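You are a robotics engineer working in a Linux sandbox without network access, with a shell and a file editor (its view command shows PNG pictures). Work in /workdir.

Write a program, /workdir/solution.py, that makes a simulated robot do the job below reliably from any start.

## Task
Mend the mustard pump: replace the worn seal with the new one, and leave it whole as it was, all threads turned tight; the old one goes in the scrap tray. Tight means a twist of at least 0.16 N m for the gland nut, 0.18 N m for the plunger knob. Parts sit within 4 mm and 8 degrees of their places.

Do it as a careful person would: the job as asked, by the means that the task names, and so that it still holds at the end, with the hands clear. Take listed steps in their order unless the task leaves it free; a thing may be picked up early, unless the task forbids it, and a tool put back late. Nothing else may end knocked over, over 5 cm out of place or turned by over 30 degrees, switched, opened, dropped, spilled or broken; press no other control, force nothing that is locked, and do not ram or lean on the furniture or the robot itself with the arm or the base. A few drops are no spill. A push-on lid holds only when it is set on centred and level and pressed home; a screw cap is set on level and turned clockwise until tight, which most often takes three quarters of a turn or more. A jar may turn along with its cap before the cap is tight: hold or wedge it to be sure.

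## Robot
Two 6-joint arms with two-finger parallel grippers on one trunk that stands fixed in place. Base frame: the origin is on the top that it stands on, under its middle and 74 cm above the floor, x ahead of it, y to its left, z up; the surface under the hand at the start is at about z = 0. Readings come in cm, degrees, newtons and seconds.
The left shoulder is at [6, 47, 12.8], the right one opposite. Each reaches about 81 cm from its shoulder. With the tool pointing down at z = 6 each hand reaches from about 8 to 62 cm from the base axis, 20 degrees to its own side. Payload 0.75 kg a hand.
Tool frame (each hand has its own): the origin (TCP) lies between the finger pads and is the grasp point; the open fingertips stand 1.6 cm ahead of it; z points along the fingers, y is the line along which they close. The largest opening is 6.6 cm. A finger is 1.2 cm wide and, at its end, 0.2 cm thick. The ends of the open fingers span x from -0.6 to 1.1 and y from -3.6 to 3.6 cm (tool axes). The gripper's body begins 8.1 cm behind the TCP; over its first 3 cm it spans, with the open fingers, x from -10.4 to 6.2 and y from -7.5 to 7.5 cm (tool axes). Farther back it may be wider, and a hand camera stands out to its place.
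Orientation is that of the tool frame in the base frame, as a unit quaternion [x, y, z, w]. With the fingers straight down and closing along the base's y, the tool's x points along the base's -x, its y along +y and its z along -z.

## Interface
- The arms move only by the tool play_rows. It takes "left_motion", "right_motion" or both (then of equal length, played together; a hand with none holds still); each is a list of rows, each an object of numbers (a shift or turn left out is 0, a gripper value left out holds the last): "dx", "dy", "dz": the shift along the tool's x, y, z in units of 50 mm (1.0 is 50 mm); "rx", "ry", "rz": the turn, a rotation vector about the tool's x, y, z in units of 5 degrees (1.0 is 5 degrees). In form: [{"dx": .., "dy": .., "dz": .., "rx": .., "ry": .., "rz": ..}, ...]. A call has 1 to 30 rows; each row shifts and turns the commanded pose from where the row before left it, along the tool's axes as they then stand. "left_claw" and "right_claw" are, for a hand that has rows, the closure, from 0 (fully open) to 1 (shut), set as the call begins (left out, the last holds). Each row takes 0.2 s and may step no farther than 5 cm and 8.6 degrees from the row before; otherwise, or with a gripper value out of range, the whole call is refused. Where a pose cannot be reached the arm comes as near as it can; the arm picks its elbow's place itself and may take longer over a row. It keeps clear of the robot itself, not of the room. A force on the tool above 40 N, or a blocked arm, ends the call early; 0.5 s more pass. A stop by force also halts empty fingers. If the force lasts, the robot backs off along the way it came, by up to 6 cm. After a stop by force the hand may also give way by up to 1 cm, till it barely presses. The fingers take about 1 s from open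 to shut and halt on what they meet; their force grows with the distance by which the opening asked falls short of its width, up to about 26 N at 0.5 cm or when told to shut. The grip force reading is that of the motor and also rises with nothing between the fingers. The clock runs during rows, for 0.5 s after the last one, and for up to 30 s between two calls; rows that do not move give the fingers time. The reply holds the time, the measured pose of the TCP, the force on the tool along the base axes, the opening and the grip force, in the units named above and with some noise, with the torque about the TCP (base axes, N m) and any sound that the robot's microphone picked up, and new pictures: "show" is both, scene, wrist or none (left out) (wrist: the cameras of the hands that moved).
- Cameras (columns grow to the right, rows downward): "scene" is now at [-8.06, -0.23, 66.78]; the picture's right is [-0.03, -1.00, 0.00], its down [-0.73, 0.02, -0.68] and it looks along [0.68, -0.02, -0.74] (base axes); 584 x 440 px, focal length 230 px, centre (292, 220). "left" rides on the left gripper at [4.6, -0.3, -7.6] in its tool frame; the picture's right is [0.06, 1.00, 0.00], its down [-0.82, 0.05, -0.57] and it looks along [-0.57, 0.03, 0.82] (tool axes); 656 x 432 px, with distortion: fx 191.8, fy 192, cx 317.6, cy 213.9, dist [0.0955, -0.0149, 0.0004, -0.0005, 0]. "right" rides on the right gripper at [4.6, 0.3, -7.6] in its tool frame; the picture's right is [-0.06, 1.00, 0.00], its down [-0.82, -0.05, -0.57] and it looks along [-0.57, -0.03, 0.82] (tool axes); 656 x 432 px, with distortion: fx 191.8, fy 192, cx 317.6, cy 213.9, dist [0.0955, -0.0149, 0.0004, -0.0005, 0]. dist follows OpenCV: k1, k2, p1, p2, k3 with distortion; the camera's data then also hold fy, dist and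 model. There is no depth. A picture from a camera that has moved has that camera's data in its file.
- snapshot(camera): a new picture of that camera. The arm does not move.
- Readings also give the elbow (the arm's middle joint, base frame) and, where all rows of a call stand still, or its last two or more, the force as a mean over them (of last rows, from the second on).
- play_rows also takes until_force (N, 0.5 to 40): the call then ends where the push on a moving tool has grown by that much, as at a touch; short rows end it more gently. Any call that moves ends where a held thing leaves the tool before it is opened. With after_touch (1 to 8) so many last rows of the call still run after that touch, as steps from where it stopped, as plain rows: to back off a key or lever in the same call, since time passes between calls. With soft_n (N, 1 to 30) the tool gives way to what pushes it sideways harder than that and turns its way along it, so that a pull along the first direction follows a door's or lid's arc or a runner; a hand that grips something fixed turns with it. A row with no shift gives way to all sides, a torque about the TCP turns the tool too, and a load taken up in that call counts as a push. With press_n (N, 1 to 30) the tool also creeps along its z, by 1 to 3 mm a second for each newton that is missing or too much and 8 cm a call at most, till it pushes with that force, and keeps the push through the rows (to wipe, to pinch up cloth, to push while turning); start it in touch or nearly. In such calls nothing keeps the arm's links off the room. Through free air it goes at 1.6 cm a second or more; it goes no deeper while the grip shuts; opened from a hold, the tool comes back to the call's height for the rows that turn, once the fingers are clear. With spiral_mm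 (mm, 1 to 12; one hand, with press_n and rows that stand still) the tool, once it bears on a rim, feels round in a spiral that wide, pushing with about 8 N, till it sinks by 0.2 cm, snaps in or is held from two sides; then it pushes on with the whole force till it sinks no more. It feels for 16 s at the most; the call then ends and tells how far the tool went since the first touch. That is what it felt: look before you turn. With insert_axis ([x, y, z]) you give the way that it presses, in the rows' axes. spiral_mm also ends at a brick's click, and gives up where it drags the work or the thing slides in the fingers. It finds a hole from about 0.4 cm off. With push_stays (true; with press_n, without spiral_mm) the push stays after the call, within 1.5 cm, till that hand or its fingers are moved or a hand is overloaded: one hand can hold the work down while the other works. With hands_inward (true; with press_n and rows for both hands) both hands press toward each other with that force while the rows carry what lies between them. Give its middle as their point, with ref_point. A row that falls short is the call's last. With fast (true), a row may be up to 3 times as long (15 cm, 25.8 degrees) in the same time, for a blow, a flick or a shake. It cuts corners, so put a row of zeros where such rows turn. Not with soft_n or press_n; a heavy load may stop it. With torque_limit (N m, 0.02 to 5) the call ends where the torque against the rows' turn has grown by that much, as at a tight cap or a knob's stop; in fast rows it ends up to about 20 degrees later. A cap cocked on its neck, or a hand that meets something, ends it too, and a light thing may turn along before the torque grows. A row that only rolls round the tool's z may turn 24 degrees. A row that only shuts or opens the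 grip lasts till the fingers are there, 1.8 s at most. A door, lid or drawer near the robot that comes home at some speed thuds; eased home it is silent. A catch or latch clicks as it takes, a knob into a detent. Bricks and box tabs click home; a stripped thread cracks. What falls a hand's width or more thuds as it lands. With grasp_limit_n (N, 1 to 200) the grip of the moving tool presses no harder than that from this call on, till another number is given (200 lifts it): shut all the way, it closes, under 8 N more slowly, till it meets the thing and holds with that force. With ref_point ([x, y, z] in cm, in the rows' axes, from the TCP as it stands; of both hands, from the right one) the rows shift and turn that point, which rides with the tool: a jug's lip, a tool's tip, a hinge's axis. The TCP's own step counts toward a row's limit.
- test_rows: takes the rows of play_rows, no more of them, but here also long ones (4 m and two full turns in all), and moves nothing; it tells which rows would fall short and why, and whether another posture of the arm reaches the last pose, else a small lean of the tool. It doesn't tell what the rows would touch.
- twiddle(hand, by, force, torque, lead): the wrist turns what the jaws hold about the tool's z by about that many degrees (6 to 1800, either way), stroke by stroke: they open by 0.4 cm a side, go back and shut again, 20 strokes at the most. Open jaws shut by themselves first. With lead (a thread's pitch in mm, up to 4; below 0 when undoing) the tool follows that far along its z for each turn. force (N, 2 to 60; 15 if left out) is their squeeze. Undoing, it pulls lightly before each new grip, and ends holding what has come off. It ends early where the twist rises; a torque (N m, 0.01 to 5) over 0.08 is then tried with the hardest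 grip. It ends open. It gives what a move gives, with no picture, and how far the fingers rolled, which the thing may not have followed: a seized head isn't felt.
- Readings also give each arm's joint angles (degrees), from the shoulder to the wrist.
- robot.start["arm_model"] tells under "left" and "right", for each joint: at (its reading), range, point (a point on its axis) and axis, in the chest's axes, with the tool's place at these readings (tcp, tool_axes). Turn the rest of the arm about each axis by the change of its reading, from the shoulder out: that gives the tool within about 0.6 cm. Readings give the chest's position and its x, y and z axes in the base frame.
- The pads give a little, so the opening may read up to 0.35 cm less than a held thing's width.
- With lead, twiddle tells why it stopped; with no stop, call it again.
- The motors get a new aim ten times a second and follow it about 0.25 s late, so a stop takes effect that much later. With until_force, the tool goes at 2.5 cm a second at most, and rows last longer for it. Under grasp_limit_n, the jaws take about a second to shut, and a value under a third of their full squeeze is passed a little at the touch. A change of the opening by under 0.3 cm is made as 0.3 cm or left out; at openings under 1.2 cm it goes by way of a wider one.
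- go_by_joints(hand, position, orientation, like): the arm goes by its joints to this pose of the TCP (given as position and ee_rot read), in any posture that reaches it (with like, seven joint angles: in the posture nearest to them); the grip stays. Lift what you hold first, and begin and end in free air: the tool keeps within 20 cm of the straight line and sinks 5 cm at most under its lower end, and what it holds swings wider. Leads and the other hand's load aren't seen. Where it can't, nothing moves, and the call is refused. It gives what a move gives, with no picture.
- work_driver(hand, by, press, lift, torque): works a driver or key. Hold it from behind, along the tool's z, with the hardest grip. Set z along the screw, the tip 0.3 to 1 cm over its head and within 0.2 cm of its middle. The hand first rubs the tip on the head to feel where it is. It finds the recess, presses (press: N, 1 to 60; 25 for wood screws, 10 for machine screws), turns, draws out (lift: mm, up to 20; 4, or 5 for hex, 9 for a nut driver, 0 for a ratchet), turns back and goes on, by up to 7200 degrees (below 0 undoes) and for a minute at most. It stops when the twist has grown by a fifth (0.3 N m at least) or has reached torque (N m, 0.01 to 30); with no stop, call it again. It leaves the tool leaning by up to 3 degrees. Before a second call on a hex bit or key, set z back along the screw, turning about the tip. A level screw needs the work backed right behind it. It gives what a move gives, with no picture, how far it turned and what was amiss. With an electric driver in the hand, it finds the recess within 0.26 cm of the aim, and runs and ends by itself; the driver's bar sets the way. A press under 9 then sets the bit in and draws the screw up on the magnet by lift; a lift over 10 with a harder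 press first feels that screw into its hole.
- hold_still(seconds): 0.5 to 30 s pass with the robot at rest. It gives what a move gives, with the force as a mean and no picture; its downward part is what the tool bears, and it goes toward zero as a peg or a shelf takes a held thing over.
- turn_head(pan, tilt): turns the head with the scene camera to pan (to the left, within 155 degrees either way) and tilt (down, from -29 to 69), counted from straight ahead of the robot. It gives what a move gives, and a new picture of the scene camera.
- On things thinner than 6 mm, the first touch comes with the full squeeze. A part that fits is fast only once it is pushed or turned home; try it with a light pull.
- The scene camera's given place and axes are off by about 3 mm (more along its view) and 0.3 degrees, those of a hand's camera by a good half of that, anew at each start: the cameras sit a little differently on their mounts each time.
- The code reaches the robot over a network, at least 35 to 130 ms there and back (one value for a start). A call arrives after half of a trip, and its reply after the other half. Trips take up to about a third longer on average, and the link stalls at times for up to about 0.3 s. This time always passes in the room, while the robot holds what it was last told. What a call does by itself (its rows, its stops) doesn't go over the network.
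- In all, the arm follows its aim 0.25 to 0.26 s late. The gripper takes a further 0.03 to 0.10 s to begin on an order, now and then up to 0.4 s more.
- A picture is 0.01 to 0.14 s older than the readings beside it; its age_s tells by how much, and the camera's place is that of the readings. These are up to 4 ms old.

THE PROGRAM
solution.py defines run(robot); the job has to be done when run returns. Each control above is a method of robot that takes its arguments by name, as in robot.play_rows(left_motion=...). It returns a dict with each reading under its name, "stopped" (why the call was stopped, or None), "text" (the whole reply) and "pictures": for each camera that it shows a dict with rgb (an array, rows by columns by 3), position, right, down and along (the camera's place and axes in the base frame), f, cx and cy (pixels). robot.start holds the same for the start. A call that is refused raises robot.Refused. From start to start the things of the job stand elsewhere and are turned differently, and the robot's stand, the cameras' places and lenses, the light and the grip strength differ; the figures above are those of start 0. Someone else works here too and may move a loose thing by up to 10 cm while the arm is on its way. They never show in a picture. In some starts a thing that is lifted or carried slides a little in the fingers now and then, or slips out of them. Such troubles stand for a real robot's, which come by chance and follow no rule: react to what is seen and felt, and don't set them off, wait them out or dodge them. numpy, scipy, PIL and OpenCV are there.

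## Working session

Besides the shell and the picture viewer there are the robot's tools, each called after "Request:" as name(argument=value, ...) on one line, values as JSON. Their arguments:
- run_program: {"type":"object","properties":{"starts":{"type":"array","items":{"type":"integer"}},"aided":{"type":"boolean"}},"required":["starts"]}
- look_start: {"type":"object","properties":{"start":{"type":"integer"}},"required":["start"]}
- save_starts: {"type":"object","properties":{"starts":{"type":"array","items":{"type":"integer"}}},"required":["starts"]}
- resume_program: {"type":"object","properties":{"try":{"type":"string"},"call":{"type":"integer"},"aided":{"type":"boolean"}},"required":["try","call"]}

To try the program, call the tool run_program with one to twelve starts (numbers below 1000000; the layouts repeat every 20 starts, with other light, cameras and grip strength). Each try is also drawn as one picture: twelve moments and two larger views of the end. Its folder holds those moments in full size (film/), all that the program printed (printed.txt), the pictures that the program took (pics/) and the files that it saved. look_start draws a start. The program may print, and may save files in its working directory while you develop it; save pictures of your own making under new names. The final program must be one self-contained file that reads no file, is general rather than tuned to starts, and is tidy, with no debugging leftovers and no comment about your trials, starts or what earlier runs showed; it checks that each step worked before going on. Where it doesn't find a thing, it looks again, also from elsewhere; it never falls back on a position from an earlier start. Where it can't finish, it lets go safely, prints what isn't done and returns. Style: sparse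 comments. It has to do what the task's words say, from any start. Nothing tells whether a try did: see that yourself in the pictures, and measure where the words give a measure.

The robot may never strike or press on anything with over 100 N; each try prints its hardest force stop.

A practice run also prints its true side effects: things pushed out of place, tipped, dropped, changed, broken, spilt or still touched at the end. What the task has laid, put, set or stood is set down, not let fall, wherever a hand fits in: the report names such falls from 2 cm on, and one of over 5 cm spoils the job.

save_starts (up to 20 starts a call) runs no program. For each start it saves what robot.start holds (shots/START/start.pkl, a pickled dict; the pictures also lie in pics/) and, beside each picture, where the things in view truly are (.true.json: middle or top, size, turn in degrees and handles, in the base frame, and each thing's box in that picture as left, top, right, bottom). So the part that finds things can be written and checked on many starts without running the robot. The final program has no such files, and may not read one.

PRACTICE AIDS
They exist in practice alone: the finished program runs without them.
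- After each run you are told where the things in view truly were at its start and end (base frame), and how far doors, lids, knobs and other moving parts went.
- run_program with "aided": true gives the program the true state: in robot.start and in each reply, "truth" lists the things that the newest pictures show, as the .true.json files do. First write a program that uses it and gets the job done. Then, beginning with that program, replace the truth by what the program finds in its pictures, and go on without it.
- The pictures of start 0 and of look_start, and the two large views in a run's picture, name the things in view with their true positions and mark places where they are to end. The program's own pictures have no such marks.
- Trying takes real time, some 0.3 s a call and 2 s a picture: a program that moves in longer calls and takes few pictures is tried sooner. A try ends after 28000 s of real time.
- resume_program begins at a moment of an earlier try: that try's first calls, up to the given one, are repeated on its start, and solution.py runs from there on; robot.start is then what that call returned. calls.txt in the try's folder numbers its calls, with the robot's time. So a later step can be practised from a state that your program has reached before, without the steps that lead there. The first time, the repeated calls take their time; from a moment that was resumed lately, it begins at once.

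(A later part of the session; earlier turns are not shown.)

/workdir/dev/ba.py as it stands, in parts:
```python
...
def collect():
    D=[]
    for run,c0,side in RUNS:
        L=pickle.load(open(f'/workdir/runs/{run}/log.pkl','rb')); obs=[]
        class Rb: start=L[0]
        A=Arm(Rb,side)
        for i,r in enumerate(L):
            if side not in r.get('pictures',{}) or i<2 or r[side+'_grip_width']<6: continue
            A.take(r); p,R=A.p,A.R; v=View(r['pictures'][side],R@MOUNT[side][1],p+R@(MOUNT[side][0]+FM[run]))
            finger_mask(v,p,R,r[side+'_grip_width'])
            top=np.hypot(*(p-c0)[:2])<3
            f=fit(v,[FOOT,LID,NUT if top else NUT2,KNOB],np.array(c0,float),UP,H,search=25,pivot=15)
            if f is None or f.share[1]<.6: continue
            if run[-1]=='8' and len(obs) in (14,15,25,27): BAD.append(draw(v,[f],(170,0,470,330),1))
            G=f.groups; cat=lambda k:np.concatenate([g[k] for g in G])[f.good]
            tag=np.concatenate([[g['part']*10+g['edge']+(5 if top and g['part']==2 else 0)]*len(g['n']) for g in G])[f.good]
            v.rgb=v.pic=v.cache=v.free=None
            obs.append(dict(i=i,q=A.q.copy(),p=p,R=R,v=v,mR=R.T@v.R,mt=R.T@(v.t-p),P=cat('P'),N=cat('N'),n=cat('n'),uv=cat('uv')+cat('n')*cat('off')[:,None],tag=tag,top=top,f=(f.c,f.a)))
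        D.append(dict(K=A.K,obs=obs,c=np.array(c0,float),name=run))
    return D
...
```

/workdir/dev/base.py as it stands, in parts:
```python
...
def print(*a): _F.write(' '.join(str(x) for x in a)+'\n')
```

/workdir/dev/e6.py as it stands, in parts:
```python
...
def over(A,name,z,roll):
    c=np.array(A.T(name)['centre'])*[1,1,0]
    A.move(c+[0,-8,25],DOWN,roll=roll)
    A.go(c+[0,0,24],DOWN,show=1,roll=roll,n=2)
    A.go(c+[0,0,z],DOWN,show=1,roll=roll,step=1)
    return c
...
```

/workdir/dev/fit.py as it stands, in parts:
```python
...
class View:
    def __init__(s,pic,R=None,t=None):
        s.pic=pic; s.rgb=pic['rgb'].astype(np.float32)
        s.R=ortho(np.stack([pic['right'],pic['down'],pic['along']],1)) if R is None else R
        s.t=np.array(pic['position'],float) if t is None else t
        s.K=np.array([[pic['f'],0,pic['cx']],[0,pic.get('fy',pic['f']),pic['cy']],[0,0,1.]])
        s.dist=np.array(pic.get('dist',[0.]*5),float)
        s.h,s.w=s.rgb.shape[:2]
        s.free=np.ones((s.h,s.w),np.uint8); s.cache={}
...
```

```bash
mkdir -p /workdir/src && cd /workdir/src && cat > a_vision.py <<'E'
"""Replaces the worn seal of the mustard pump. Lengths are in cm, angles in degrees."""
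import cv2
import numpy as np
from scipy.ndimage import map_coordinates
from scipy.spatial.transform import Rotation

UP = np.array([0., 0., 1.])


def unit(v):
    return v / (np.linalg.norm(v, axis=-1, keepdims=True) + 1e-12)


def rot(v):
    return cv2.Rodrigues(np.radians(np.asarray(v, float)))[0]


def rotvec(R):
    return Rotation.from_matrix(R).as_rotvec(degrees=True)


def angle(a, b):
    return float(np.degrees(np.arccos(np.clip(a @ b, -1, 1))))


def basis(axis, toward):
    e = unit(toward - axis * (axis @ toward))
    return np.stack([e, np.cross(axis, e), axis], 1)


def refine(residual, x, sigma, weight, scale, rounds=3):
    """Robust Gauss-Newton with a zero-mean prior on x."""
    for _ in range(rounds):
        r = residual(x)
        J = np.stack([(residual(x + 1e-4 * e) - r) / 1e-4 for e in np.eye(len(x))], 1)
        Jw = J.T * (weight / (1 + (r / scale) ** 2))
        x = x - np.linalg.solve(Jw @ J + np.diag(sigma ** -2.), Jw @ r + x / sigma ** 2)
    return x


class Shape:
    """A round part: solids (r, z0, z1) and the edges (arc, r, z, channel) that it shows."""

    def __init__(self, solids, edges):
        self.solids, self.edges = solids, edges
        self.radius = max(s[0] for s in solids)
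        self.height = max(s[2] for s in solids)


class View:
    """A picture and its camera."""

    def __init__(self, pic, R=None, t=None):
        self.rgb = pic['rgb'].astype(np.float32)
        if R is None:
            u, _, v = np.linalg.svd(np.stack([pic['right'], pic['down'], pic['along']], 1))
            R, t = u @ v, np.array(pic['position'], float)
        self.R, self.t = R, t
        self.K = np.array([[pic['f'], 0, pic['cx']], [0, pic.get('fy', pic['f']), pic['cy']], [0, 0, 1.]])
        self.dist = np.array(pic.get('dist', [0.] * 5), float)
        self.h, self.w = self.rgb.shape[:2]
        self.free = np.ones((self.h, self.w), np.uint8)
        self.cache = {}

    def pixels(self, Q):
        z = np.maximum(Q[..., 2], .5)
        x, y = Q[..., 0] / z, Q[..., 1] / z
        k1, k2, p1, p2, _ = self.dist
        r2 = np.minimum(x * x + y * y, 4.5)
        g = 1 + k1 * r2 + k2 * r2 * r2
        x, y = x * g + 2 * p1 * x * y + p2 * (r2 + 2 * x * x), y * g + p1 * (r2 + 2 * y * y) + 2 * p2 * x * y
        return np.stack([self.K[0, 0] * x + self.K[0, 2], self.K[1, 1] * y + self.K[1, 2]], -1)

    def project(self, P):
        return self.pixels((np.asarray(P, float) - self.t) @ self.R)

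    def rays(self, uv):
        uv = np.asarray(uv, float).reshape(-1, 1, 2)
        n = cv2.undistortPointsIter(uv, self.K, self.dist, None, None, (3, 30, 1e-6))[:, 0]
        return unit(np.c_[n, np.ones(len(n))]) @ self.R.T

    def on_plane(self, uv, z):
        d = self.rays(uv)
        return self.t + d * ((z - self.t[2]) / np.minimum(d[:, 2:], -1e-3))

    def sees(self, uv):
        u, v = np.round(uv).astype(int).T
        inside = (u > 4) & (u < self.w - 5) & (v > 4) & (v < self.h - 5)
        return inside & (self.free[np.clip(v, 0, self.h - 1), np.clip(u, 0, self.w - 1)] > 0)

    def blank(self, P, margin=3):
        hull = cv2.convexHull(np.clip(self.project(P), -2000, 2000).round().astype(np.int32))
        cv2.fillConvexPoly(self.free, hull, 0)
        cv2.polylines(self.free, [hull], True, 0, 2 * margin + 1)

    def channel(self, name):
        if name not in self.cache:
            r, g, b = cv2.split(cv2.GaussianBlur(self.rgb, (0, 0), .6))
            self.cache[name] = CHANNELS[name](r, g, b)
        return self.cache[name]


# Each channel is higher on its part than around it; a step of 1 is a faint edge.
CHANNELS = {
    'yellow': lambda r, g, b: (np.minimum(r, g) - b) / 10,
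    'grey': lambda r, g, b: 20 * (b - r) / ((r + g + b) / 3 + 30),
    'dark': lambda r, g, b: -(r + g + b) / 24,
    'light': lambda r, g, b: (r + g + b) / 24,
    'blue': lambda r, g, b: (b - r) / 8,
}


def hidden(P, eye, solids):
    out = np.zeros(len(P), bool)
    D = eye - P + [0, 0, 1e-9]
    nearest = -(P[:, :2] * D[:, :2]).sum(1) / ((D[:, :2] ** 2).sum(1) + 1e-9)
    for r, z0, z1 in solids:
        ta, tb = (z0 - P[:, 2]) / D[:, 2], (z1 - P[:, 2]) / D[:, 2]
        lo, hi = np.maximum(np.minimum(ta, tb), 0), np.minimum(np.maximum(ta, tb), 1)
        t = np.clip(nearest, lo, np.maximum(hi, lo))
        out |= (hi > lo) & (np.linalg.norm(P[:, :2] + t[:, None] * D[:, :2], axis=1) < r)
    return out


def outline(edge, eye, focal):
    """Points, tangents and outward normals of an edge, for an eye in the x-z plane."""
    arc, r, z = edge[:3]
    limb = np.arccos(min(abs(r) / eye[0], 1))
    if arc == 'side':
        n = max(2, int((z[1] - z[0]) * 3)) if limb > .3 else 0
        zs, th = np.tile(np.linspace(z[0], z[1], n + 2)[1:-1], 2), np.repeat([limb, -limb], n)
        T = np.tile(UP, (2 * n, 1))
    else:
        n = int(np.clip(1.8 * abs(r) * focal / np.hypot(eye[0], eye[2] - z), 20, 120))
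        th = (np.arange(n) + .5) / n * 2 * np.pi - np.pi
        lo, hi = {'far': (limb, 4), 'back': (1.9, 4), 'near': (0, limb), 'all': (0, 4)}[arc]
        th = th[(abs(th) > lo) & (abs(th) < hi)]
        zs, T = th * 0 + z, np.stack([-np.sin(th), np.cos(th), th * 0], 1)
    N = np.stack([np.cos(th), np.sin(th), th * 0], 1)
    return N * abs(r) + zs[:, None] * UP, T, N * np.sign(r)


def edge_points(view, shapes, foot, axis, levels, blockers):
    B = basis(axis, view.t - foot)
    eye, groups = (view.t - foot) @ B, []
    for i, (shape, h) in enumerate(zip(shapes, levels)):
        solids = [(r - .06, z0 + h + .03, z1 + h - .03) for r, z0, z1 in shape.solids]
        solids += [(r + .12, z0 + k + .03, z1 + k + .1) for other, k in zip(shapes[i + 1:], levels[i + 1:])
                   for r, z0, z1 in other.solids]
        for edge in shape.edges:
            P, T, N = outline(edge, eye - h * UP, view.K[0, 0])
            W = foot + (P + h * UP) @ B.T
            uv = view.project(W)
            n = unit(view.project(W + .01 * T @ B.T) - uv)[:, ::-1] * [1, -1]
            n *= np.sign(((view.project(W + .01 * N @ B.T) - uv) * n).sum(1))[:, None]
            ok = view.sees(uv) & ~hidden(P + h * UP, eye, solids)
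            for other, c, a in blockers:
                C = basis(a, view.t - c)
                ok &= ~hidden((W - c) @ C, (view.t - c) @ C, [(r + .2, z0 - .15, z1 + .15) for r, z0, z1 in other.solids])
            if ok.any():
                groups.append(dict(part=np.full(ok.sum(), i), channel=edge[3], P=P[ok], uv=uv[ok], n=n[ok]))
    return B, groups


def find_edges(view, channel, uv, n, reach):
    """Offset along each normal at which the channel falls most, and a weight for it."""
    t = np.arange(-reach - 1, reach + 1.01, .5)
    profile = 0
    for side in (-1, 0, 1):
        q = uv[:, None] + n[:, None] * t[:, None] + side * n[:, None, ::-1] * [1, -1]
        profile = profile + map_coordinates(view.channel(channel), [q[..., 1], q[..., 0]], order=1, mode='nearest') / 3
    G, t = profile[:, :-4] - profile[:, 4:], t[2:-2]
    peak = (G[:, 1:-1] >= G[:, :-2]) & (G[:, 1:-1] > G[:, 2:])
    score = np.where(peak, G[:, 1:-1] * (1 - .5 * (t[1:-1] / reach) ** 2), 0)
    k, i = score.argmax(1) + 1, np.arange(len(uv))
    before, top, after = G[i, k - 1], G[i, k], G[i, k + 1]
    offset = t[k] + .5 * np.clip(.5 * (before - after) / np.minimum(before - 2 * top + after, -1e-6), -1, 1)
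    return offset, np.where(score.max(1) > 0, np.clip(top - .6, 0, 1), 0)


def best_shift(view, groups, reach):
    d = np.arange(-reach, reach + 1)
    score = np.zeros((len(d), len(d)))
    for g in groups:
        gy, gx = np.gradient(cv2.GaussianBlur(view.channel(g['channel']), (0, 0), 1.5))
        u, v = g['uv'].round().astype(int).T[:, :, None, None]
        u, v = np.clip(u + d, 0, view.w - 1), np.clip(v + d[:, None], 0, view.h - 1)
        fall = -(gx[v, u] * g['n'][:, 0, None, None] + gy[v, u] * g['n'][:, 1, None, None])
        score += (np.clip(fall, -.3, 1) * view.free[v, u]).sum(0)
    row, col = np.unravel_index(score.argmax(), score.shape)
    return np.array([d[col], d[row]], float)


class Fit:
    """Pose of coaxial shapes in a view, from a guess and how far off it may be."""

    def __init__(self, view, shapes, foot, axis, levels=(0,), shift=.5, tilt=2., slide=0., search=0, blockers=()):
        count, levels = len(shapes), np.array(levels, float)
        sigma = np.r_[np.ones(3) * shift, [np.radians(tilt)] * 2, np.ones(count) * slide] + 1e-5
        pivot, across = levels.mean() + shapes[-1].height / 2, basis(axis, view.t - foot)[:, :2]

        def pose(x):
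            a = unit(axis + across @ x[3:5])
            return foot + pivot * (axis - a) + x[:3], a, levels + x[5:]

        def residual(x):
            c, a, h = pose(x)
            return ((view.project(c + (P + h[part, None] * UP) @ basis(a, B[:, 0]).T) - found) * n).sum(1)

        x = np.zeros(5 + count)
        self.view, self.foot, self.axis, self.levels = view, foot, axis, levels
        self.share, self.count = np.zeros(count), np.zeros(count, int)
        for reach in (0,) * bool(search) + (6, 4, 2.5, 2, 2):
            B, groups = edge_points(view, shapes, *pose(x), blockers)
            if not groups:
                return
            P, uv, n, part = (np.concatenate([g[k] for g in groups]) for k in ('P', 'uv', 'n', 'part'))
            if reach:
                offset, weight = np.hstack([find_edges(view, g['channel'], g['uv'], g['n'], reach) for g in groups])
                found = uv + n * offset[:, None]
                x = refine(residual, x, sigma, weight * 1.5, reach / 4)
            else:
                shifts = [best_shift(view, [g for g in groups if g['part'][0] == i], search) for i in range(count)]
                found = uv + np.array(shifts)[part]
                x = refine(residual, x, sigma, np.full(len(P), .03), 8)
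        self.foot, self.axis, self.levels = pose(x)
        good = (weight > .3) & (abs(residual(x)) < 1)
        self.count = np.bincount(part[good], minlength=count)
        self.share = self.count / np.maximum(np.bincount(part, minlength=count), 1)
        self.points = (P + self.levels[part, None] * UP)[good], found[good], n[good]
        self.uv, self.good = uv, good

    def at(self, height):
        return self.foot + height * self.axis


E
cat > b_hand.py <<'E'
JOINTS = [0, 1, 3, 4, 5, 6]
PLAY = np.array([.17, .85, .45, .22, .3, .3])  # how far friction leaves each joint behind its aim
OPEN = 6.6
TIP = 1.65
FINGER_EDGE = np.array([[1.507, 1.635, -1.5], [.928, .014, 1.712], [-.08, -.01, 1.646], [-1.762, .454, -3.]])
FINGER_HULL = np.r_[FINGER_EDGE, [[2., 3.2, -4.], [2.2, 4.5, -6.], [-2.6, .7, -5.5], [-2.6, 4.5, -5.5]]]
STILL = [{'dx': 0.}]


class Trouble(Exception):
    pass


class Hand:
    """One arm. Its poses are those of a model that is corrected by what its camera sees."""

    def __init__(self, robot, side):
        self.robot, self.side, self.sign = robot, side, 1 if side == 'left' else -1
        model, chest = robot.start['arm_model'][side], np.array([0, 0, robot.start['chest position'][2]])
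        self.q0, self.range = np.array(model['at'])[JOINTS], np.array(model['range'])[JOINTS]
        self.points, self.axes = np.array(model['point'])[JOINTS] + chest, unit(np.array(model['axis'])[JOINTS])
        self.p0 = np.array(model['tcp']) + chest
        self.R0 = Rotation.from_matrix(np.array(model['tool_axes']).T).as_matrix()
        self.mount = np.array([4.66, -.28 * self.sign, -7.57])
        self.mount_R = Rotation.from_euler('zyx', (90 - 4.2 * self.sign, -35, -2.42 * self.sign), degrees=True).as_matrix()
        self.fix = np.zeros(12)  # joint offsets, shift and turn of the camera
        self.lag = np.zeros(6)
        self.take(robot.start)

    def chain(self, q):
        R, t, points, axes = np.eye(3), np.zeros(3), [], []
        for point, axis, turn in zip(self.points, self.axes, q - self.q0):
            points.append(R @ point + t)
            axes.append(R @ axis)
            Q = rot(axis * turn)
            t, R = t + R @ (point - Q @ point), R @ Q
        return R @ self.p0 + t, R @ self.R0, np.array(points), np.array(axes)

    def pose(self, q):
        return self.chain(q + self.fix[:6])[:2]

    def jacobian(self, q):
        p, R, points, axes = self.chain(q)
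        return p, R, np.vstack([np.radians(np.cross(axes, p - points).T), axes.T])

    def solve(self, p, along, roll, q):
        """Joint angles that put the TCP at p with the fingers pointing along, and what is left over."""
        q = np.r_[q[:5], roll]
        for _ in range(40):
            at, R, J = self.jacobian(q + self.fix[:6])
            e = np.r_[p - at, R[:, :2].T @ np.degrees(np.cross(R[:, 2], along))]
            if abs(e).max() < 2e-3:
                break
            J = np.vstack([J[:3], R[:, :2].T @ J[3:]])[:, :5]
            step = np.linalg.solve(J.T @ J + 1e-4 * np.eye(5), J.T @ e)
            q[:5] += step * min(1, 15 / abs(step).max())
            q[:5] = np.clip(q[:5], self.range[:5, 0] + 3, self.range[:5, 1] - 2)
        return q, abs(e).max()

    def take(self, reply):
        self.reply = reply
        q = np.array(reply[self.side + '_joint angles'])[JOINTS]
        p, R, J = self.jacobian(q)
        read = Rotation.from_quat(reply[self.side + '_ee_rot']).as_matrix()
        Jw = J.T * np.array([100, 100, 100, 15, 15, 15.]) ** 2
        e = np.r_[reply[self.side + '_position'] - p, rotvec(read @ R.T)]
        self.q = q + np.linalg.solve(Jw @ J + 900 * np.eye(6), Jw @ e)
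        self.p, self.R = self.pose(self.q)
        self.width = reply[self.side + '_grip_width']
        self.squeeze = reply[self.side + '_grasp_force']
        return reply

    def play(self, rows, width=None, **options):
        options[self.side + '_motion'] = rows
        if width is not None:
            options[self.side + '_claw'] = float(np.clip(1 - width / OPEN, 0, 1))
        return self.take(self.robot.play_rows(**options))

    def follow(self, path, **options):
        """Plays a joint path, aiming ahead of each joint by its friction."""
        lag, anchor = self.lag.copy(), self.q.copy()
        aims = [self.q + lag]
        for q in path:
            moves = abs(q - anchor) > .3 * PLAY
            lag, anchor = np.where(moves, PLAY * np.sign(q - anchor), lag), np.where(moves, q, anchor)
            aims.append(q + lag)
        poses = [self.chain(q)[:2] for q in aims]
        steps = [np.r_[R.T @ (p1 - p), rotvec(R.T @ R1)] / 5 for (p, R), (p1, R1) in zip(poses, poses[1:])]
        rows = [dict(zip(('dx', 'dy', 'dz', 'rx', 'ry', 'rz'), s.tolist())) for s in steps]
        for i in range(0, len(rows), 30):
            reply = self.play(rows[i:i + 30], **options)
            if reply['stopped']:
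                self.lag = np.zeros(6)
                return reply
        self.lag = np.clip(aims[-1] - self.q, -1.5 * PLAY, 1.5 * PLAY)
        return reply

    def line(self, q, p, along, roll, step=2.5):
        """Joint path from q, with the TCP on a straight line."""
        p0, R0 = self.pose(q)
        end, _ = self.solve(p, along, roll, q)
        swing = abs(roll - q[5]) + abs(end[0] - q[0]) + angle(R0[:, 2], along)
        n = max(1, int(np.ceil(max(np.linalg.norm(p - p0) / step, swing / 7))))
        path, start = [q], q[5]
        for t in np.arange(1, n + 1) / n:
            path.append(self.solve(p0 + (p - p0) * t, unit(R0[:, 2] * (1 - t) + along * t), start + (roll - start) * t,
                                   path[-1])[0])
        return path[1:]

    def move(self, p, along=-UP, roll=None, step=2.5, **options):
        roll = self.q[5] if roll is None else roll
        return self.follow(self.line(self.q, np.asarray(p, float), along, roll, step), **options)

    def settle(self, p, along=-UP, roll=None, within=.08, height=.25, tries=4, **options):
        roll = self.q[5] if roll is None else roll
        for _ in range(tries):
            reply = self.move(p, along, roll, **options)
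            e = self.R.T @ (p - self.p)
            if reply['stopped'] or (np.hypot(*e[:2]) < within and abs(e[2]) < height):
                break
        return reply

    def spin(self, roll):
        """Rolls the wrist alone."""
        turn = (roll - self.q[5]) * -self.sign
        n = int(abs(turn) // 22) + 1
        return self.play([{'rz': float(turn / n / 5)}] * n)

    def jaws(self, width, force=None):
        return self.play(STILL, width, **({} if force is None else {'grasp_limit_n': force}))

    def camera(self, q, fix):
        p, R = self.chain(q + fix[:6])[:2]
        return R @ self.mount_R @ rot(fix[9:12]), p + R @ (self.mount + fix[6:9])

    def view(self, reply):
        view = View(reply['pictures'][self.side], *self.camera(self.q, self.fix))
        view.q = self.q
        for side in (-1, 1):
            view.blank(self.p + ((FINGER_HULL + [0, self.width / 2, 0]) * [1, side, 1]) @ self.R.T)
        return view

    def look(self):
        return self.view(self.take(self.robot.snapshot(camera=self.side)))

    def find_mount(self, reply):
        """Finds how the camera sits on the hand from the outline of the open fingers."""
        view = View(reply['pictures'][self.side], self.mount_R, self.mount)
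        P, T = [], []
        for side in (-1, 1):
            corners = (FINGER_EDGE + [0, OPEN / 2, 0]) * [1, side, 1]
            for a, b, n in zip(corners, corners[1:], (16, 8, 20)):
                P.append(np.linspace(a, b, n + 4)[2:-2])
                T.append(np.tile(side * (b - a), (n, 1)))
        P, T, x = np.concatenate(P), np.concatenate(T), np.zeros(3)
        for reach in (12, 10, 8, 6, 4, 3, 2, 2):
            uv = view.project(P - x)
            n = unit(view.project(P + .001 * T - x) - uv)[:, ::-1] * [-1, 1]
            offset, weight = find_edges(view, 'dark', uv, n, reach)
            x = refine(lambda x: ((view.project(P - x) - uv) * n).sum(1) - offset, x, np.full(3, .25), weight, reach / 4, 2)
        self.mount = self.mount + x
        return np.mean((abs(offset) < .7) & (weight > .3))

    def calibrate(self, fits, foot):
        """Corrects the arm model so that the upright pump stands in one place in all these views."""
        def residual(x):
            out, c = [], foot + np.r_[x[12:], 0]
            for fit in fits:
                (R, t), (P, uv, n) = self.camera(fit.view.q, x), fit.points
                out.append(((fit.view.pixels((c + P @ basis(UP, t - c).T - t) @ R) - uv) * n).sum(1))
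            return np.concatenate(out)

        sigma = np.array([1.2, .8, 1.2, 2, 2, 2, .03, .03, .05, .25, .25, .25, .5, .5])
        x = refine(residual, np.zeros(14), sigma, .3, 30)
        x = refine(residual, x, sigma, .3, 1)
        self.fix = x[:12]
        self.p, self.R = self.pose(self.q)
        return foot + np.r_[x[12:], 0]


E
cat > c_parts.py <<'E'
LID_Z, NUT_Z, KNOB_Z, ROD_TOP = 10.4, 11.5, 19.3, 20.8
JAR = Shape([(5.7, 0, 10)], [('near', 5.7, 0, 'dark')])
LID = Shape([(6, -.5, 0)], [('far', 6, 0, 'grey')])
NUT = Shape([(2.15, 0, 3.8)], [('all', 2.14, 3.8, 'dark')])
NUT_SIDE = Shape(NUT.solids, [('far', 2.14, 3.8, 'dark'), ('near', 2.14, 0, 'dark'), ('side', 2.14, (0, 3.8), 'dark')])
KNOB = Shape([(2.05, 0, 1.7), (1.89, 1.7, 2.02)],
             [('back', 1.89, 2.02, 'yellow'), ('far', 2.05, 1.7, 'yellow'), ('near', 2.05, .04, 'yellow'),
              ('side', 2.05, (0, 1.7), 'yellow')])


E
cat > ../dev/dbg.py <<'E'
import pickle as _pk, time as _time
np.set_printoptions(precision=2, suppress=True, linewidth=170)
_F = open('dbg.txt', 'w', buffering=1)
LOG = []
VIEWS = []
def dbg(*a): _F.write(' '.join(str(x) for x in a) + '\n')
_STD = ('time_s', 'left_', 'right_', 'chest', 'head', 'left joints', 'right joints', 'stops so far')
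def extra(r): return ' | '.join(l for l in r['text'].split('\n') if not l.startswith(_STD))
class Spy:
    def __init__(s, robot): s.r = robot; s.start = robot.start; s.Refused = robot.Refused; LOG.append(robot.start)
    def __getattr__(s, k):
        f = getattr(s.r, k)
        def g(**kw):
            r = f(**kw); LOG.append(r)
            e = extra(r)
            if r['stopped'] or (e and k != 'snapshot' and not kw.get('show')): dbg('   !', len(LOG) - 1, k, r['stopped'], e[:300])
            return r
        return g
def truth(name):
    for r in LOG[::-1]:
        for t in r.get('truth', []):
            if 'centre' in t and name in t['name']: return t
def say(H, text='', *names):
    r = H.reply
    dbg(len(LOG) - 1, H.side[0], 't', r['time_s'], text, 'p', H.p, 'tilt', np.degrees(H.R[:2, 2]), 'roll %.0f' % H.q[5], 'w', H.width, H.squeeze, 'F', r[H.side + '_force'], 'Tz', r[H.side + '_torque'][2])
    for t in r.get('truth', []):
        if 'centre' in t and any(n in t['name'] for n in names): dbg('        ', t['name'], t['centre'], 'yaw', t['yaw'], 'tilt', t['tilt'], t['foot_top_z'])
def draw(view, fits, box=None, s=3):
    im = cv2.resize(view.rgb.astype(np.uint8)[..., ::-1], None, fx=s, fy=s, interpolation=cv2.INTER_CUBIC)
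    cs, _ = cv2.findContours(cv2.resize(view.free, None, fx=s, fy=s, interpolation=0), cv2.RETR_LIST, cv2.CHAIN_APPROX_NONE); cv2.drawContours(im, cs, -1, (255, 0, 255), 1)
    for f in fits:
        if f is None or not hasattr(f, 'uv'): continue
        for (u, v), ok in zip(f.uv, f.good): cv2.circle(im, (int((u + .5) * s), int((v + .5) * s)), 1, (0, 255, 0) if ok else (0, 0, 255), -1)
    if box: im = im[int(box[1] * s):int(box[3] * s), int(box[0] * s):int(box[2] * s)]
    return im
def tile(ims, cols, out='/tmp/m.png'):
    h = max(i.shape[0] for i in ims); w = max(i.shape[1] for i in ims)
    ims = [cv2.copyMakeBorder(i, 0, h - i.shape[0], 0, w - i.shape[1], 0) for i in ims]
    while len(ims) % cols: ims.append(ims[0] * 0)
    cv2.imwrite(out, np.vstack([np.hstack(ims[i:i + cols]) for i in range(0, len(ims), cols)]))
_look = Hand.look
def _look2(s):
    v = _look(s); v.n = len(LOG) - 1
    VIEWS.append(dict(n=v.n, side=s.side, R=v.R, t=v.t, p=s.p, tR=s.R, q=s.q, w=s.width)); return v
Hand.look = _look2
def dump(**kw): _pk.dump(dict(log=LOG, views=VIEWS, **kw), open('log.pkl', 'wb'))
E
cat > ../dev/off.py <<'E'
# offline use: from off import *
import os, sys, pickle, glob
os.chdir('/tmp')
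for _f in sorted(glob.glob('/workdir/src/[a-z]_*.py')) + ['/workdir/dev/dbg.py']: exec(compile(open(_f).read(), _f, 'exec'))
class Run:
    def __init__(s, name):
        d = pickle.load(open(glob.glob(f'/workdir/runs/{name}*/log.pkl')[0], 'rb')); s.d = d; s.log = d['log']; s.meta = {m['n']: m for m in d['views']}
    def view(s, n):
        m = s.meta[n]; v = View(s.log[n]['pictures'][m['side']], m['R'], m['t']); v.q = m['q']; v.p, v.tR, v.width, v.n = m['p'], m['tR'], m['w'], n
        for side in (-1, 1): v.blank(m['p'] + ((FINGER_HULL + [0, m['w'] / 2, 0]) * [1, side, 1]) @ m['tR'].T)
        return v
    def truth(s, n, name):
        for r in s.log[n::-1]:
            for t in r.get('truth', []):
                if 'centre' in t and name in t['name']: return t
def label(im, t):
    im = im.copy(); cv2.putText(im, str(t), (3, 16), 0, 0.55, (0, 0, 0), 3); cv2.putText(im, str(t), (3, 16), 0, 0.55, (0, 255, 0), 1); return im
E
cat > /tmp/t2.py <<'E'
import sys; sys.path.insert(0,'/workdir/dev')
from off import *
for run,c0,side in (('014_start3',[24.5,-8,0],'right'),('014_start2',[29.5,2,0],'left')):
    L=pickle.load(open(f'/workdir/runs/{run}/log.pkl','rb'))
    class Rb: start=L[0]
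    H=Hand(Rb,side); m0=H.mount; print(H.find_mount(L[0]),H.mount-m0)
    def fits(c,search):
        out=[]
        for i,r in enumerate(L):
            if side not in r.get('pictures',{}) or i<2 or r[side+'_grip_width']<6: continue
            H.take(r); v=H.view(r); top=np.hypot(*(H.p-c0)[:2])<3
            f=Fit(v,[JAR,LID,NUT if top else NUT_SIDE,KNOB],c,UP,[0,LID_Z,NUT_Z,KNOB_Z],1,5,search=search)
            if f.share[1]>.6: out.append(f)
        return out
    F=fits(np.array(c0,float),25)
    c=H.calibrate([F[i] for i in (0,2,4,6,28,30)],np.array(c0,float)); print(H.fix,c)
    for f in fits(c,0): print(H.pose(f.view.q)[0].round(0),round(f.view.q[5]),f.at(20.3)-c-20.3*UP,np.degrees(f.axis[:2]),f.share)
E
python3 /tmp/t2.py
```

```text
1.0 [-0.    0.01  0.02]
[-0.13 -1.25  0.9   2.55 -2.1   0.3  -0.02  0.01 -0.   -0.13 -0.02 -0.07] [24.46 -8.01  0.  ]
[24. -7. 25.] 65 [-0.01  0.01  0.02] [ 0.06 -0.02] [0.   0.91 0.94 1.  ]
[24. -7. 25.] -160 [-0.01  0.01  0.  ] [-0.15  0.03] [0.   0.97 0.81 1.  ]
[24. -8. 25.] -100 [-0.01  0.02 -0.06] [-0.14  0.17] [0. 1. 1. 1.]
[24. -7. 25.] -40 [ 0.03 -0.    0.  ] [0.02 0.04] [0.   0.94 0.94 1.  ]
[24. -7. 25.] 20 [-0.01  0.   -0.  ] [-0.22  0.11] [0.   0.93 1.   1.  ]
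[24. -7. 25.] 80 [ 0.01 -0.02  0.01] [ 0.05 -0.09] [0.   0.93 1.   1.  ]
[24. -8. 25.] 140 [-0.02 -0.01  0.02] [-0.23 -0.04] [0.   0.96 1.   1.  ]
[24. -7. 25.] 170 [0.02 0.02 0.03] [-0.18  0.13] [0.   0.97 0.88 1.  ]
[24. -7. 25.] 110 [-0.01  0.    0.  ] [ 0.07 -0.15] [0.   0.89 1.   1.  ]
[24. -7. 25.] 50 [0.   0.02 0.02] [-0.01  0.07] [0.   0.91 1.   0.96]
[24. -7. 25.] -10 [-0.01 -0.   -0.  ] [-0.06  0.02] [0.   0.93 1.   1.  ]
[24. -8. 25.] -70 [-0.01 -0.01 -0.02] [-0.07  0.26] [0.   0.96 0.94 1.  ]
[24. -7. 25.] -130 [ 0.   -0.02 -0.01] [-0.09  0.08] [0.   0.99 0.94 0.95]
[24. -7. 26.] -120 [ 0.   -0.01 -0.04] [-0.25  0.15] [0.   0.99 1.   0.96]
[24. -7. 25.] 0 [-0.01  0.02 -0.02] [-0.1  0.1] [0.   0.96 1.   1.  ]
[24. -7. 25.] 0 [-0.    0.01  0.01] [-0.1   0.06] [0.   0.96 0.94 1.  ]
[25. -7. 25.] 0 [-0.01 -0.01  0.02] [-0.14  0.03] [0.   0.94 1.   1.  ]
[24. -7. 25.] 0 [-0.02  0.02 -0.01] [-0.08  0.07] [0.   0.94 1.   1.  ]
[24. -7. 25.] 0 [-0.03  0.01 -0.03] [-0.12  0.14] [0.   0.94 1.   1.  ]
[24. -7. 25.] 0 [-0. -0.  0.] [-0.08  0.1 ] [0.   0.94 1.   1.  ]
[24. -8. 25.] 0 [ 0.    0.01 -0.01] [-0.12  0.11] [0.   0.94 1.   1.  ]
[24. -8. 24.] 0 [-0.01  0.   -0.02] [-0.04  0.07] [0.   0.94 0.89 1.  ]
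[24. -7. 25.] 0 [-0.02  0.02  0.  ] [-0.07  0.1 ] [0.   0.93 1.   1.  ]
[24. -7. 25.] 120 [ 0.01 -0.03  0.01] [-0.06 -0.14] [0.   0.88 1.   1.  ]
[24. -7. 26.] 63 [-0.04  0.   -0.04] [-0.    0.07] [0.   0.92 1.   0.96]
[24. -7. 26.] 62 [-0.01  0.03  0.09] [-0.21  0.15] [0.   0.93 1.   1.  ]
[24. -7. 25.] 65 [ 0.05 -0.    0.09] [-0.03 -0.02] [0.   0.89 1.   1.  ]
[24. -8. 26.] 67 [ 0.08 -0.03 -0.07] [ 0.19 -0.1 ] [0.   0.95 0.9  1.  ]
[ 24. -19.  24.] -34 [-0.02  0.21 -0.15] [-0.04  0.37] [0.86 0.94 0.92 0.93]
[ 24. -19.  17.] -35 [0.11 0.   0.07] [ 0.23 -0.07] [0.92 0.79 0.87 0.78]
[ 24. -27.  22.] -45 [ 0.03  0.42 -0.15] [0.   0.65] [0.95 0.79 0.88 0.97]
[ 24. -27.  14.] -44 [ 0.16 -0.08  0.08] [ 0.42 -0.64] [0.88 0.84 0.9  0.  ]
[ 11. -23.  14.] 26 [ 0.17 -0.26 -0.08] [-0.16 -0.22] [1.   0.94 0.96 0.  ]
1.0 [ 0.36 -0.01 -0.4 ]
[-0.33  0.05 -0.23  1.61  0.19  0.93  0.   -0.02  0.01 -0.23  0.05  0.14] [29.48  1.91  0.  ]
[29.  2. 24.] 62 [ 0.01  0.01 -0.02] [-0.04  0.17] [0.   0.91 0.94 1.  ]
[29.  2. 24.] -160 [ 0.02  0.03 -0.06] [-0.14  0.02] [0.   1.   0.94 1.  ]
[29.  2. 25.] -100 [-0.03  0.   -0.05] [-0.14 -0.01] [0.   1.   0.78 0.95]
[29.  2. 24.] -40 [0.02 0.06 0.03] [-0.09  0.13] [0.   0.97 0.89 0.95]
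[29.  2. 25.] 20 [-0.    0.03  0.1 ] [-0.01  0.05] [0.   0.94 1.   1.  ]
[29.  2. 24.] 80 [ 0.01  0.03 -0.02] [-0.23  0.18] [0.   0.96 0.94 1.  ]
[29.  2. 24.] 140 [-0.01  0.   -0.05] [-0.07  0.09] [0.   0.94 0.89 1.  ]
[29.  2. 25.] 170 [ 0.04 -0.03 -0.1 ] [-0.2  0.1] [0.   0.93 0.89 1.  ]
[29.  2. 25.] 110 [-0.01  0.01 -0.06] [-0.22  0.25] [0.   0.94 1.   1.  ]
[29.  2. 24.] 50 [ 0.01  0.01 -0.03] [0.09 0.11] [0.   0.93 1.   1.  ]
[29.  2. 25.] -10 [ 0.    0.05 -0.03] [-0.09 -0.04] [0.   0.94 0.94 0.96]
[29.  2. 25.] -70 [ 0.01  0.01 -0.02] [-0.15  0.07] [0.   0.97 0.83 1.  ]
[29.  2. 25.] -130 [-0.03  0.01 -0.03] [-0.13  0.01] [0.   1.   0.89 1.  ]
[29.  2. 25.] -120 [-0.01  0.03 -0.08] [-0.2   0.05] [0.   1.   0.94 1.  ]
[29.  2. 25.] 0 [ 0.01  0.03 -0.05] [-0.1  -0.03] [0.   0.94 1.   1.  ]
[30.  2. 25.] 0 [ 0.03  0.04 -0.21] [ 0.03 -0.2 ] [0.   0.94 0.94 1.  ]
[30.  2. 25.] 0 [ 0.02  0.05 -0.01] [-0.08  0.05] [0.   0.94 1.   1.  ]
[30.  2. 25.] 0 [-0.05  0.04  0.06] [-0.15  0.08] [0.   0.94 0.94 1.  ]
[29.  2. 25.] 0 [ 0.03  0.02 -0.05] [-0.06 -0.07] [0.   0.94 1.   1.  ]
[29.  2. 25.] 0 [-0.01  0.05  0.13] [-0.09  0.01] [0.   0.95 1.   0.98]
[29.  2. 25.] 0 [-0.01 -0.04 -0.06] [-0.08 -0.09] [0.   0.92 0.94 1.  ]
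[29.  2. 24.] 0 [-0.02  0.04 -0.01] [-0.03 -0.05] [0.   0.93 1.   0.99]
[29.  2. 25.] 0 [ 0.    0.01 -0.03] [-0.02 -0.05] [0.   0.96 1.   1.  ]
[29.  2. 25.] 120 [-0.    0.02 -0.04] [-0.11  0.18] [0.   0.93 0.94 1.  ]
[29.  3. 24.] 62 [-0.01  0.12  0.09] [ 0.07 -0.18] [0.   0.95 0.9  1.  ]
[29.  3. 25.] 65 [-0.04  0.03 -0.07] [0.13 0.07] [0.   0.96 0.93 1.  ]
[29.  2. 25.] 62 [ 0.05 -0.05 -0.1 ] [-0.06  0.26] [0.   0.91 1.   1.  ]
[29.  2. 25.] 63 [0.08 0.03 0.  ] [-0.09  0.02] [0.   0.97 0.9  1.  ]
[29. 14. 24.] -36 [-0.02 -0.07 -0.03] [-0.04 -0.43] [1.   0.85 0.92 0.71]
[29. 14. 17.] -36 [ 0.03 -0.09  0.01] [-0.04 -0.17] [1.   0.85 0.96 0.75]
[29. 22. 22.] -43 [ 0.   -0.06  0.  ] [-0.13 -0.54] [1.   0.85 0.96 0.76]
[29. 22. 14.] -43 [ 0.    0.03 -0.01] [-0.02  0.41] [1.   0.93 0.9  0.  ]
[16. 17. 14.] 21 [-0.03 -0.05  0.27] [-0.02  0.27] [1.   0.63 0.85 0.  ]
```

```bash
cd /workdir && cat > dev/x0.py <<'E'
def facing(H, p, d):
    """roll at which the tool's -x (the camera's view) points along d"""
    q, _ = H.solve(np.asarray(p, float), -UP, 0, H.q); R = H.pose(q)[1]
    turn = np.degrees(np.arctan2(-R[:, 1] @ d, -R[:, 0] @ d))
    return float(np.clip(turn * -H.sign, -170, 170))
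def setup(robot):
    global A, B, C
    hands = {s: Hand(robot, s) for s in ('left', 'right')}
    for h in hands.values(): h.find_mount(robot.start)
    c = np.array(truth('knob')['centre']) * [1, 1, 0]
    A, B = (hands['right'], hands['left']) if c[1] < 0 else (hands['left'], hands['right'])
    B.move([max(B.p[0] - 6, 20), B.p[1] + 3 * B.sign, 31]); B.move([14, 26 * B.sign, 30], roll=90)
    A.take(LOG[-1]); sg = A.sign; fits = []
    def shot(top):
        v = A.look(); f = Fit(v, [JAR, LID, NUT if top else NUT_SIDE, KNOB], c, UP, [0, LID_Z, NUT_Z, KNOB_Z], 1, 5, search=25); fits.append(f)
    for d, z in ((22, 26), (21, 12)):
        p = c + [-6, d * sg, z]; A.move(p, roll=facing(A, p, c - p)); shot(False)
    A.move(A.p * [1, 1, 0] + 25 * UP)
    for roll in (-120, 0, 120):
        A.move(c + 25 * UP, roll=roll); shot(True)
    C = A.calibrate(fits, c); dbg('cal', A.fix, C, [f.share for f in fits])
    _pk.dump((A.side, A.fix, A.mount, B.mount, C), open('/workdir/dev/cal.pkl', 'wb'))
def resume(robot):
    global A, B, C
    side, fix, m1, m2, C = _pk.load(open('/workdir/dev/cal.pkl', 'rb'))
    class Rb: start = _pk.load(open('/workdir/shots/0/start.pkl', 'rb'))
    A, B = Hand(Rb, side), Hand(Rb, 'left' if side == 'right' else 'right')
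    A.fix, A.mount, B.mount = fix, m1, m2; A.robot = B.robot = robot; A.take(robot.start); B.take(robot.start)
def see(shapes, levels, slide=0., quiet=False):
    global C
    f = Fit(A.look(), shapes, C, UP, levels, np.array([.5, .5, .08]), .5, slide=slide, search=10)
    C = f.at(levels[-1]) * [1, 1, 0]
    if not quiet: dbg('     see', f.view.n, C, f.foot[2].round(2), np.degrees(f.axis[:2]), f.levels, f.share)
    return f
def undo(shapes, levels, grip, n, names, pitch, force=20, free=None):
    levels = list(levels); r0 = -150 * A.sign
    for i in range(n):
        A.spin(r0)
        f = see(shapes, levels, [0] * (len(levels) - 1) + [.3]); levels[-1] = f.levels[-1]
        if free and levels[-1] > free: break
        A.settle(f.at(levels[-1] + grip), roll=r0); say(A, 'err %s' % (A.p - f.at(levels[-1] + grip)))
        A.jaws(0, force); say(A, 'grip')
        A.play([dict(rz=-4., dz=-pitch / 18 / 5)] * 15); say(A, 'turned', *names)
        A.jaws(2 * shapes[-1].radius + 1.2)
    return levels[-1]
E
cat > dev/x1.py <<'E'
def run(robot):
    robot = Spy(robot); setup(robot)
    S, Z = [LID, NUT, KNOB], [LID_Z, NUT_Z, KNOB_Z]
    see(S, Z)
    for h in (2.8, 2.2, 1.6, 1.0, .4, -.2):
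        A.settle(C + UP * (KNOB_Z + h), step=1); A.jaws(0, 8); say(A, 'height %.1f' % (A.p[2] - KNOB_Z)); see(S, Z); A.jaws(5.4)
    A.move(C + UP * (KNOB_Z + 1.2))
    undo(S, Z, 1.2, 11, ('knob', 'pump'), .125, free=20.3)
    dump()
E
cat > dev/mk.sh <<'E'
#!/bin/bash
cd /workdir; cat src/[a-z]_*.py dev/dbg.py "$@" > solution.py
E
chmod +x dev/mk.sh; dev/mk.sh dev/x0.py dev/x1.py
```

```text
(no output)
```

Request:
run_program(starts=[3], aided=true)

```text
start 3: the program crashed; ended at 10 s after 4 calls; force stops 0; side effects: none; picture: runs/015_start3/film.png
truly, at the start (base frame, cm): new seal middle [38.2, -7.8, 0.5], turned 36.0 degrees; return spring middle [24.5, -8.0, 17.3], turned -90.0 degrees; gland nut middle [24.5, -8.0, 13.4], turned -90.0 degrees; plunger knob middle [24.5, -8.0, 20.4], turned -90.0 degrees; scrap tray top [21.5, 20.0, 0.4], turned -90.0 degrees; mustard pump middle [22.3, -8.0, 10.4], turned -90.0 degrees; peg board middle [21.5, -32.0, 0.8], turned -90.0 degrees; leaflet middle [52.4, -36.6, 13.3], turned -104.0 degrees
truly, at the end (base frame, cm): new seal middle [38.2, -7.8, 0.5], turned 36.0 degrees; return spring middle [24.5, -8.0, 17.3], turned -90.0 degrees; gland nut middle [24.5, -8.0, 13.4], turned -90.0 degrees; plunger knob middle [24.5, -8.0, 20.4], turned -90.0 degrees; scrap tray top [21.5, 20.0, 0.4], turned -90.0 degrees; peg board middle [21.5, -32.0, 0.8], turned -90.0 degrees; scrap tray middle [21.5, 20.0, 1.3], turned -90.0 degrees; mustard pump middle [22.3, -8.0, 10.4], turned -90.0 degrees; leaflet middle [52.4, -36.6, 13.3], turned -104.0 degrees
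Traceback (most recent call last):
  File "solution.py", line 519, in run
    robot = Spy(robot); setup(robot)
                        ~~~~~^^^^^^^
  File "solution.py", line 489, in setup
    p = c + [-6, d * sg, z]; A.move(p, roll=facing(A, p, c - p)); shot(False)
                                                                  ~~~~^^^^^^^
  File "solution.py", line 487, in shot
    v = A.look(); f = Fit(v, [JAR, LID, NUT if top else NUT_SIDE, KNOB], c, UP, [0, LID_Z, NUT_Z, KNOB_Z], 1, 5, search=25); fits.append(f)
  File "solution.py", line 469, in _look2
    v = _look(s); v.n = len(LOG) - 1
  File "solution.py", line 380, in look
    return self.view(self.take(self.robot.snapshot(camera=self.side)))
                     ~~~~~~~~~^^^^^^^^^^^^^^^^^^^^^^^^^^^^^^^^^^^^^^^
  File "solution.py", line 298, in take
    q = np.array(reply[self.side + '_joint angles'])[JOINTS]
                 ~~~~~^^^^^^^^^^^^^^^^^^^^^^^^^^^^^
KeyError: 'right_joint angles'
```

```bash
cd /workdir; cut -c1-190 runs/015*/dbg.txt
```

```text
(no output)
```

```bash
cd /workdir && sed -i "s/return self.view(self.take(self.robot.snapshot(camera=self.side)))/return self.view(self.play(STILL, show='wrist'))/" src/b_hand.py && dev/mk.sh dev/x0.py dev/x1.py
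```

```text
(no output)
```

Request:
run_program(starts=[3], aided=true)

```text
start 3: the program ran to its end; ended at 215 s after 146 calls; force stops 0; side effects: none; picture: runs/016_start3/film.png
truly, at the start (base frame, cm): new seal middle [38.2, -7.8, 0.5], turned 36.0 degrees; return spring middle [24.5, -8.0, 17.3], turned -90.0 degrees; gland nut middle [24.5, -8.0, 13.4], turned -90.0 degrees; plunger knob middle [24.5, -8.0, 20.4], turned -90.0 degrees; scrap tray top [21.5, 20.0, 0.4], turned -90.0 degrees; mustard pump middle [22.3, -8.0, 10.4], turned -90.0 degrees; peg board middle [21.5, -32.0, 0.8], turned -90.0 degrees; leaflet middle [52.4, -36.6, 13.3], turned -104.0 degrees
truly, at the end (base frame, cm): new seal middle [38.2, -7.8, 0.5], turned 36.0 degrees; return spring middle [24.5, -8.1, 17.3], turned -89.0 degrees; gland nut middle [24.5, -8.0, 13.4], turned -89.0 degrees; plunger knob middle [24.5, -8.1, 21.1], turned -42.0 degrees; scrap tray top [21.5, 20.0, 0.4], turned -90.0 degrees; mustard pump middle [22.2, -8.1, 10.4], turned -89.0 degrees; scrap tray middle [21.5, 20.0, 1.3], turned -90.0 degrees; peg board middle [21.5, -32.0, 0.8], turned -90.0 degrees; leaflet middle [52.4, -36.6, 13.3], turned -104.0 degrees
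```

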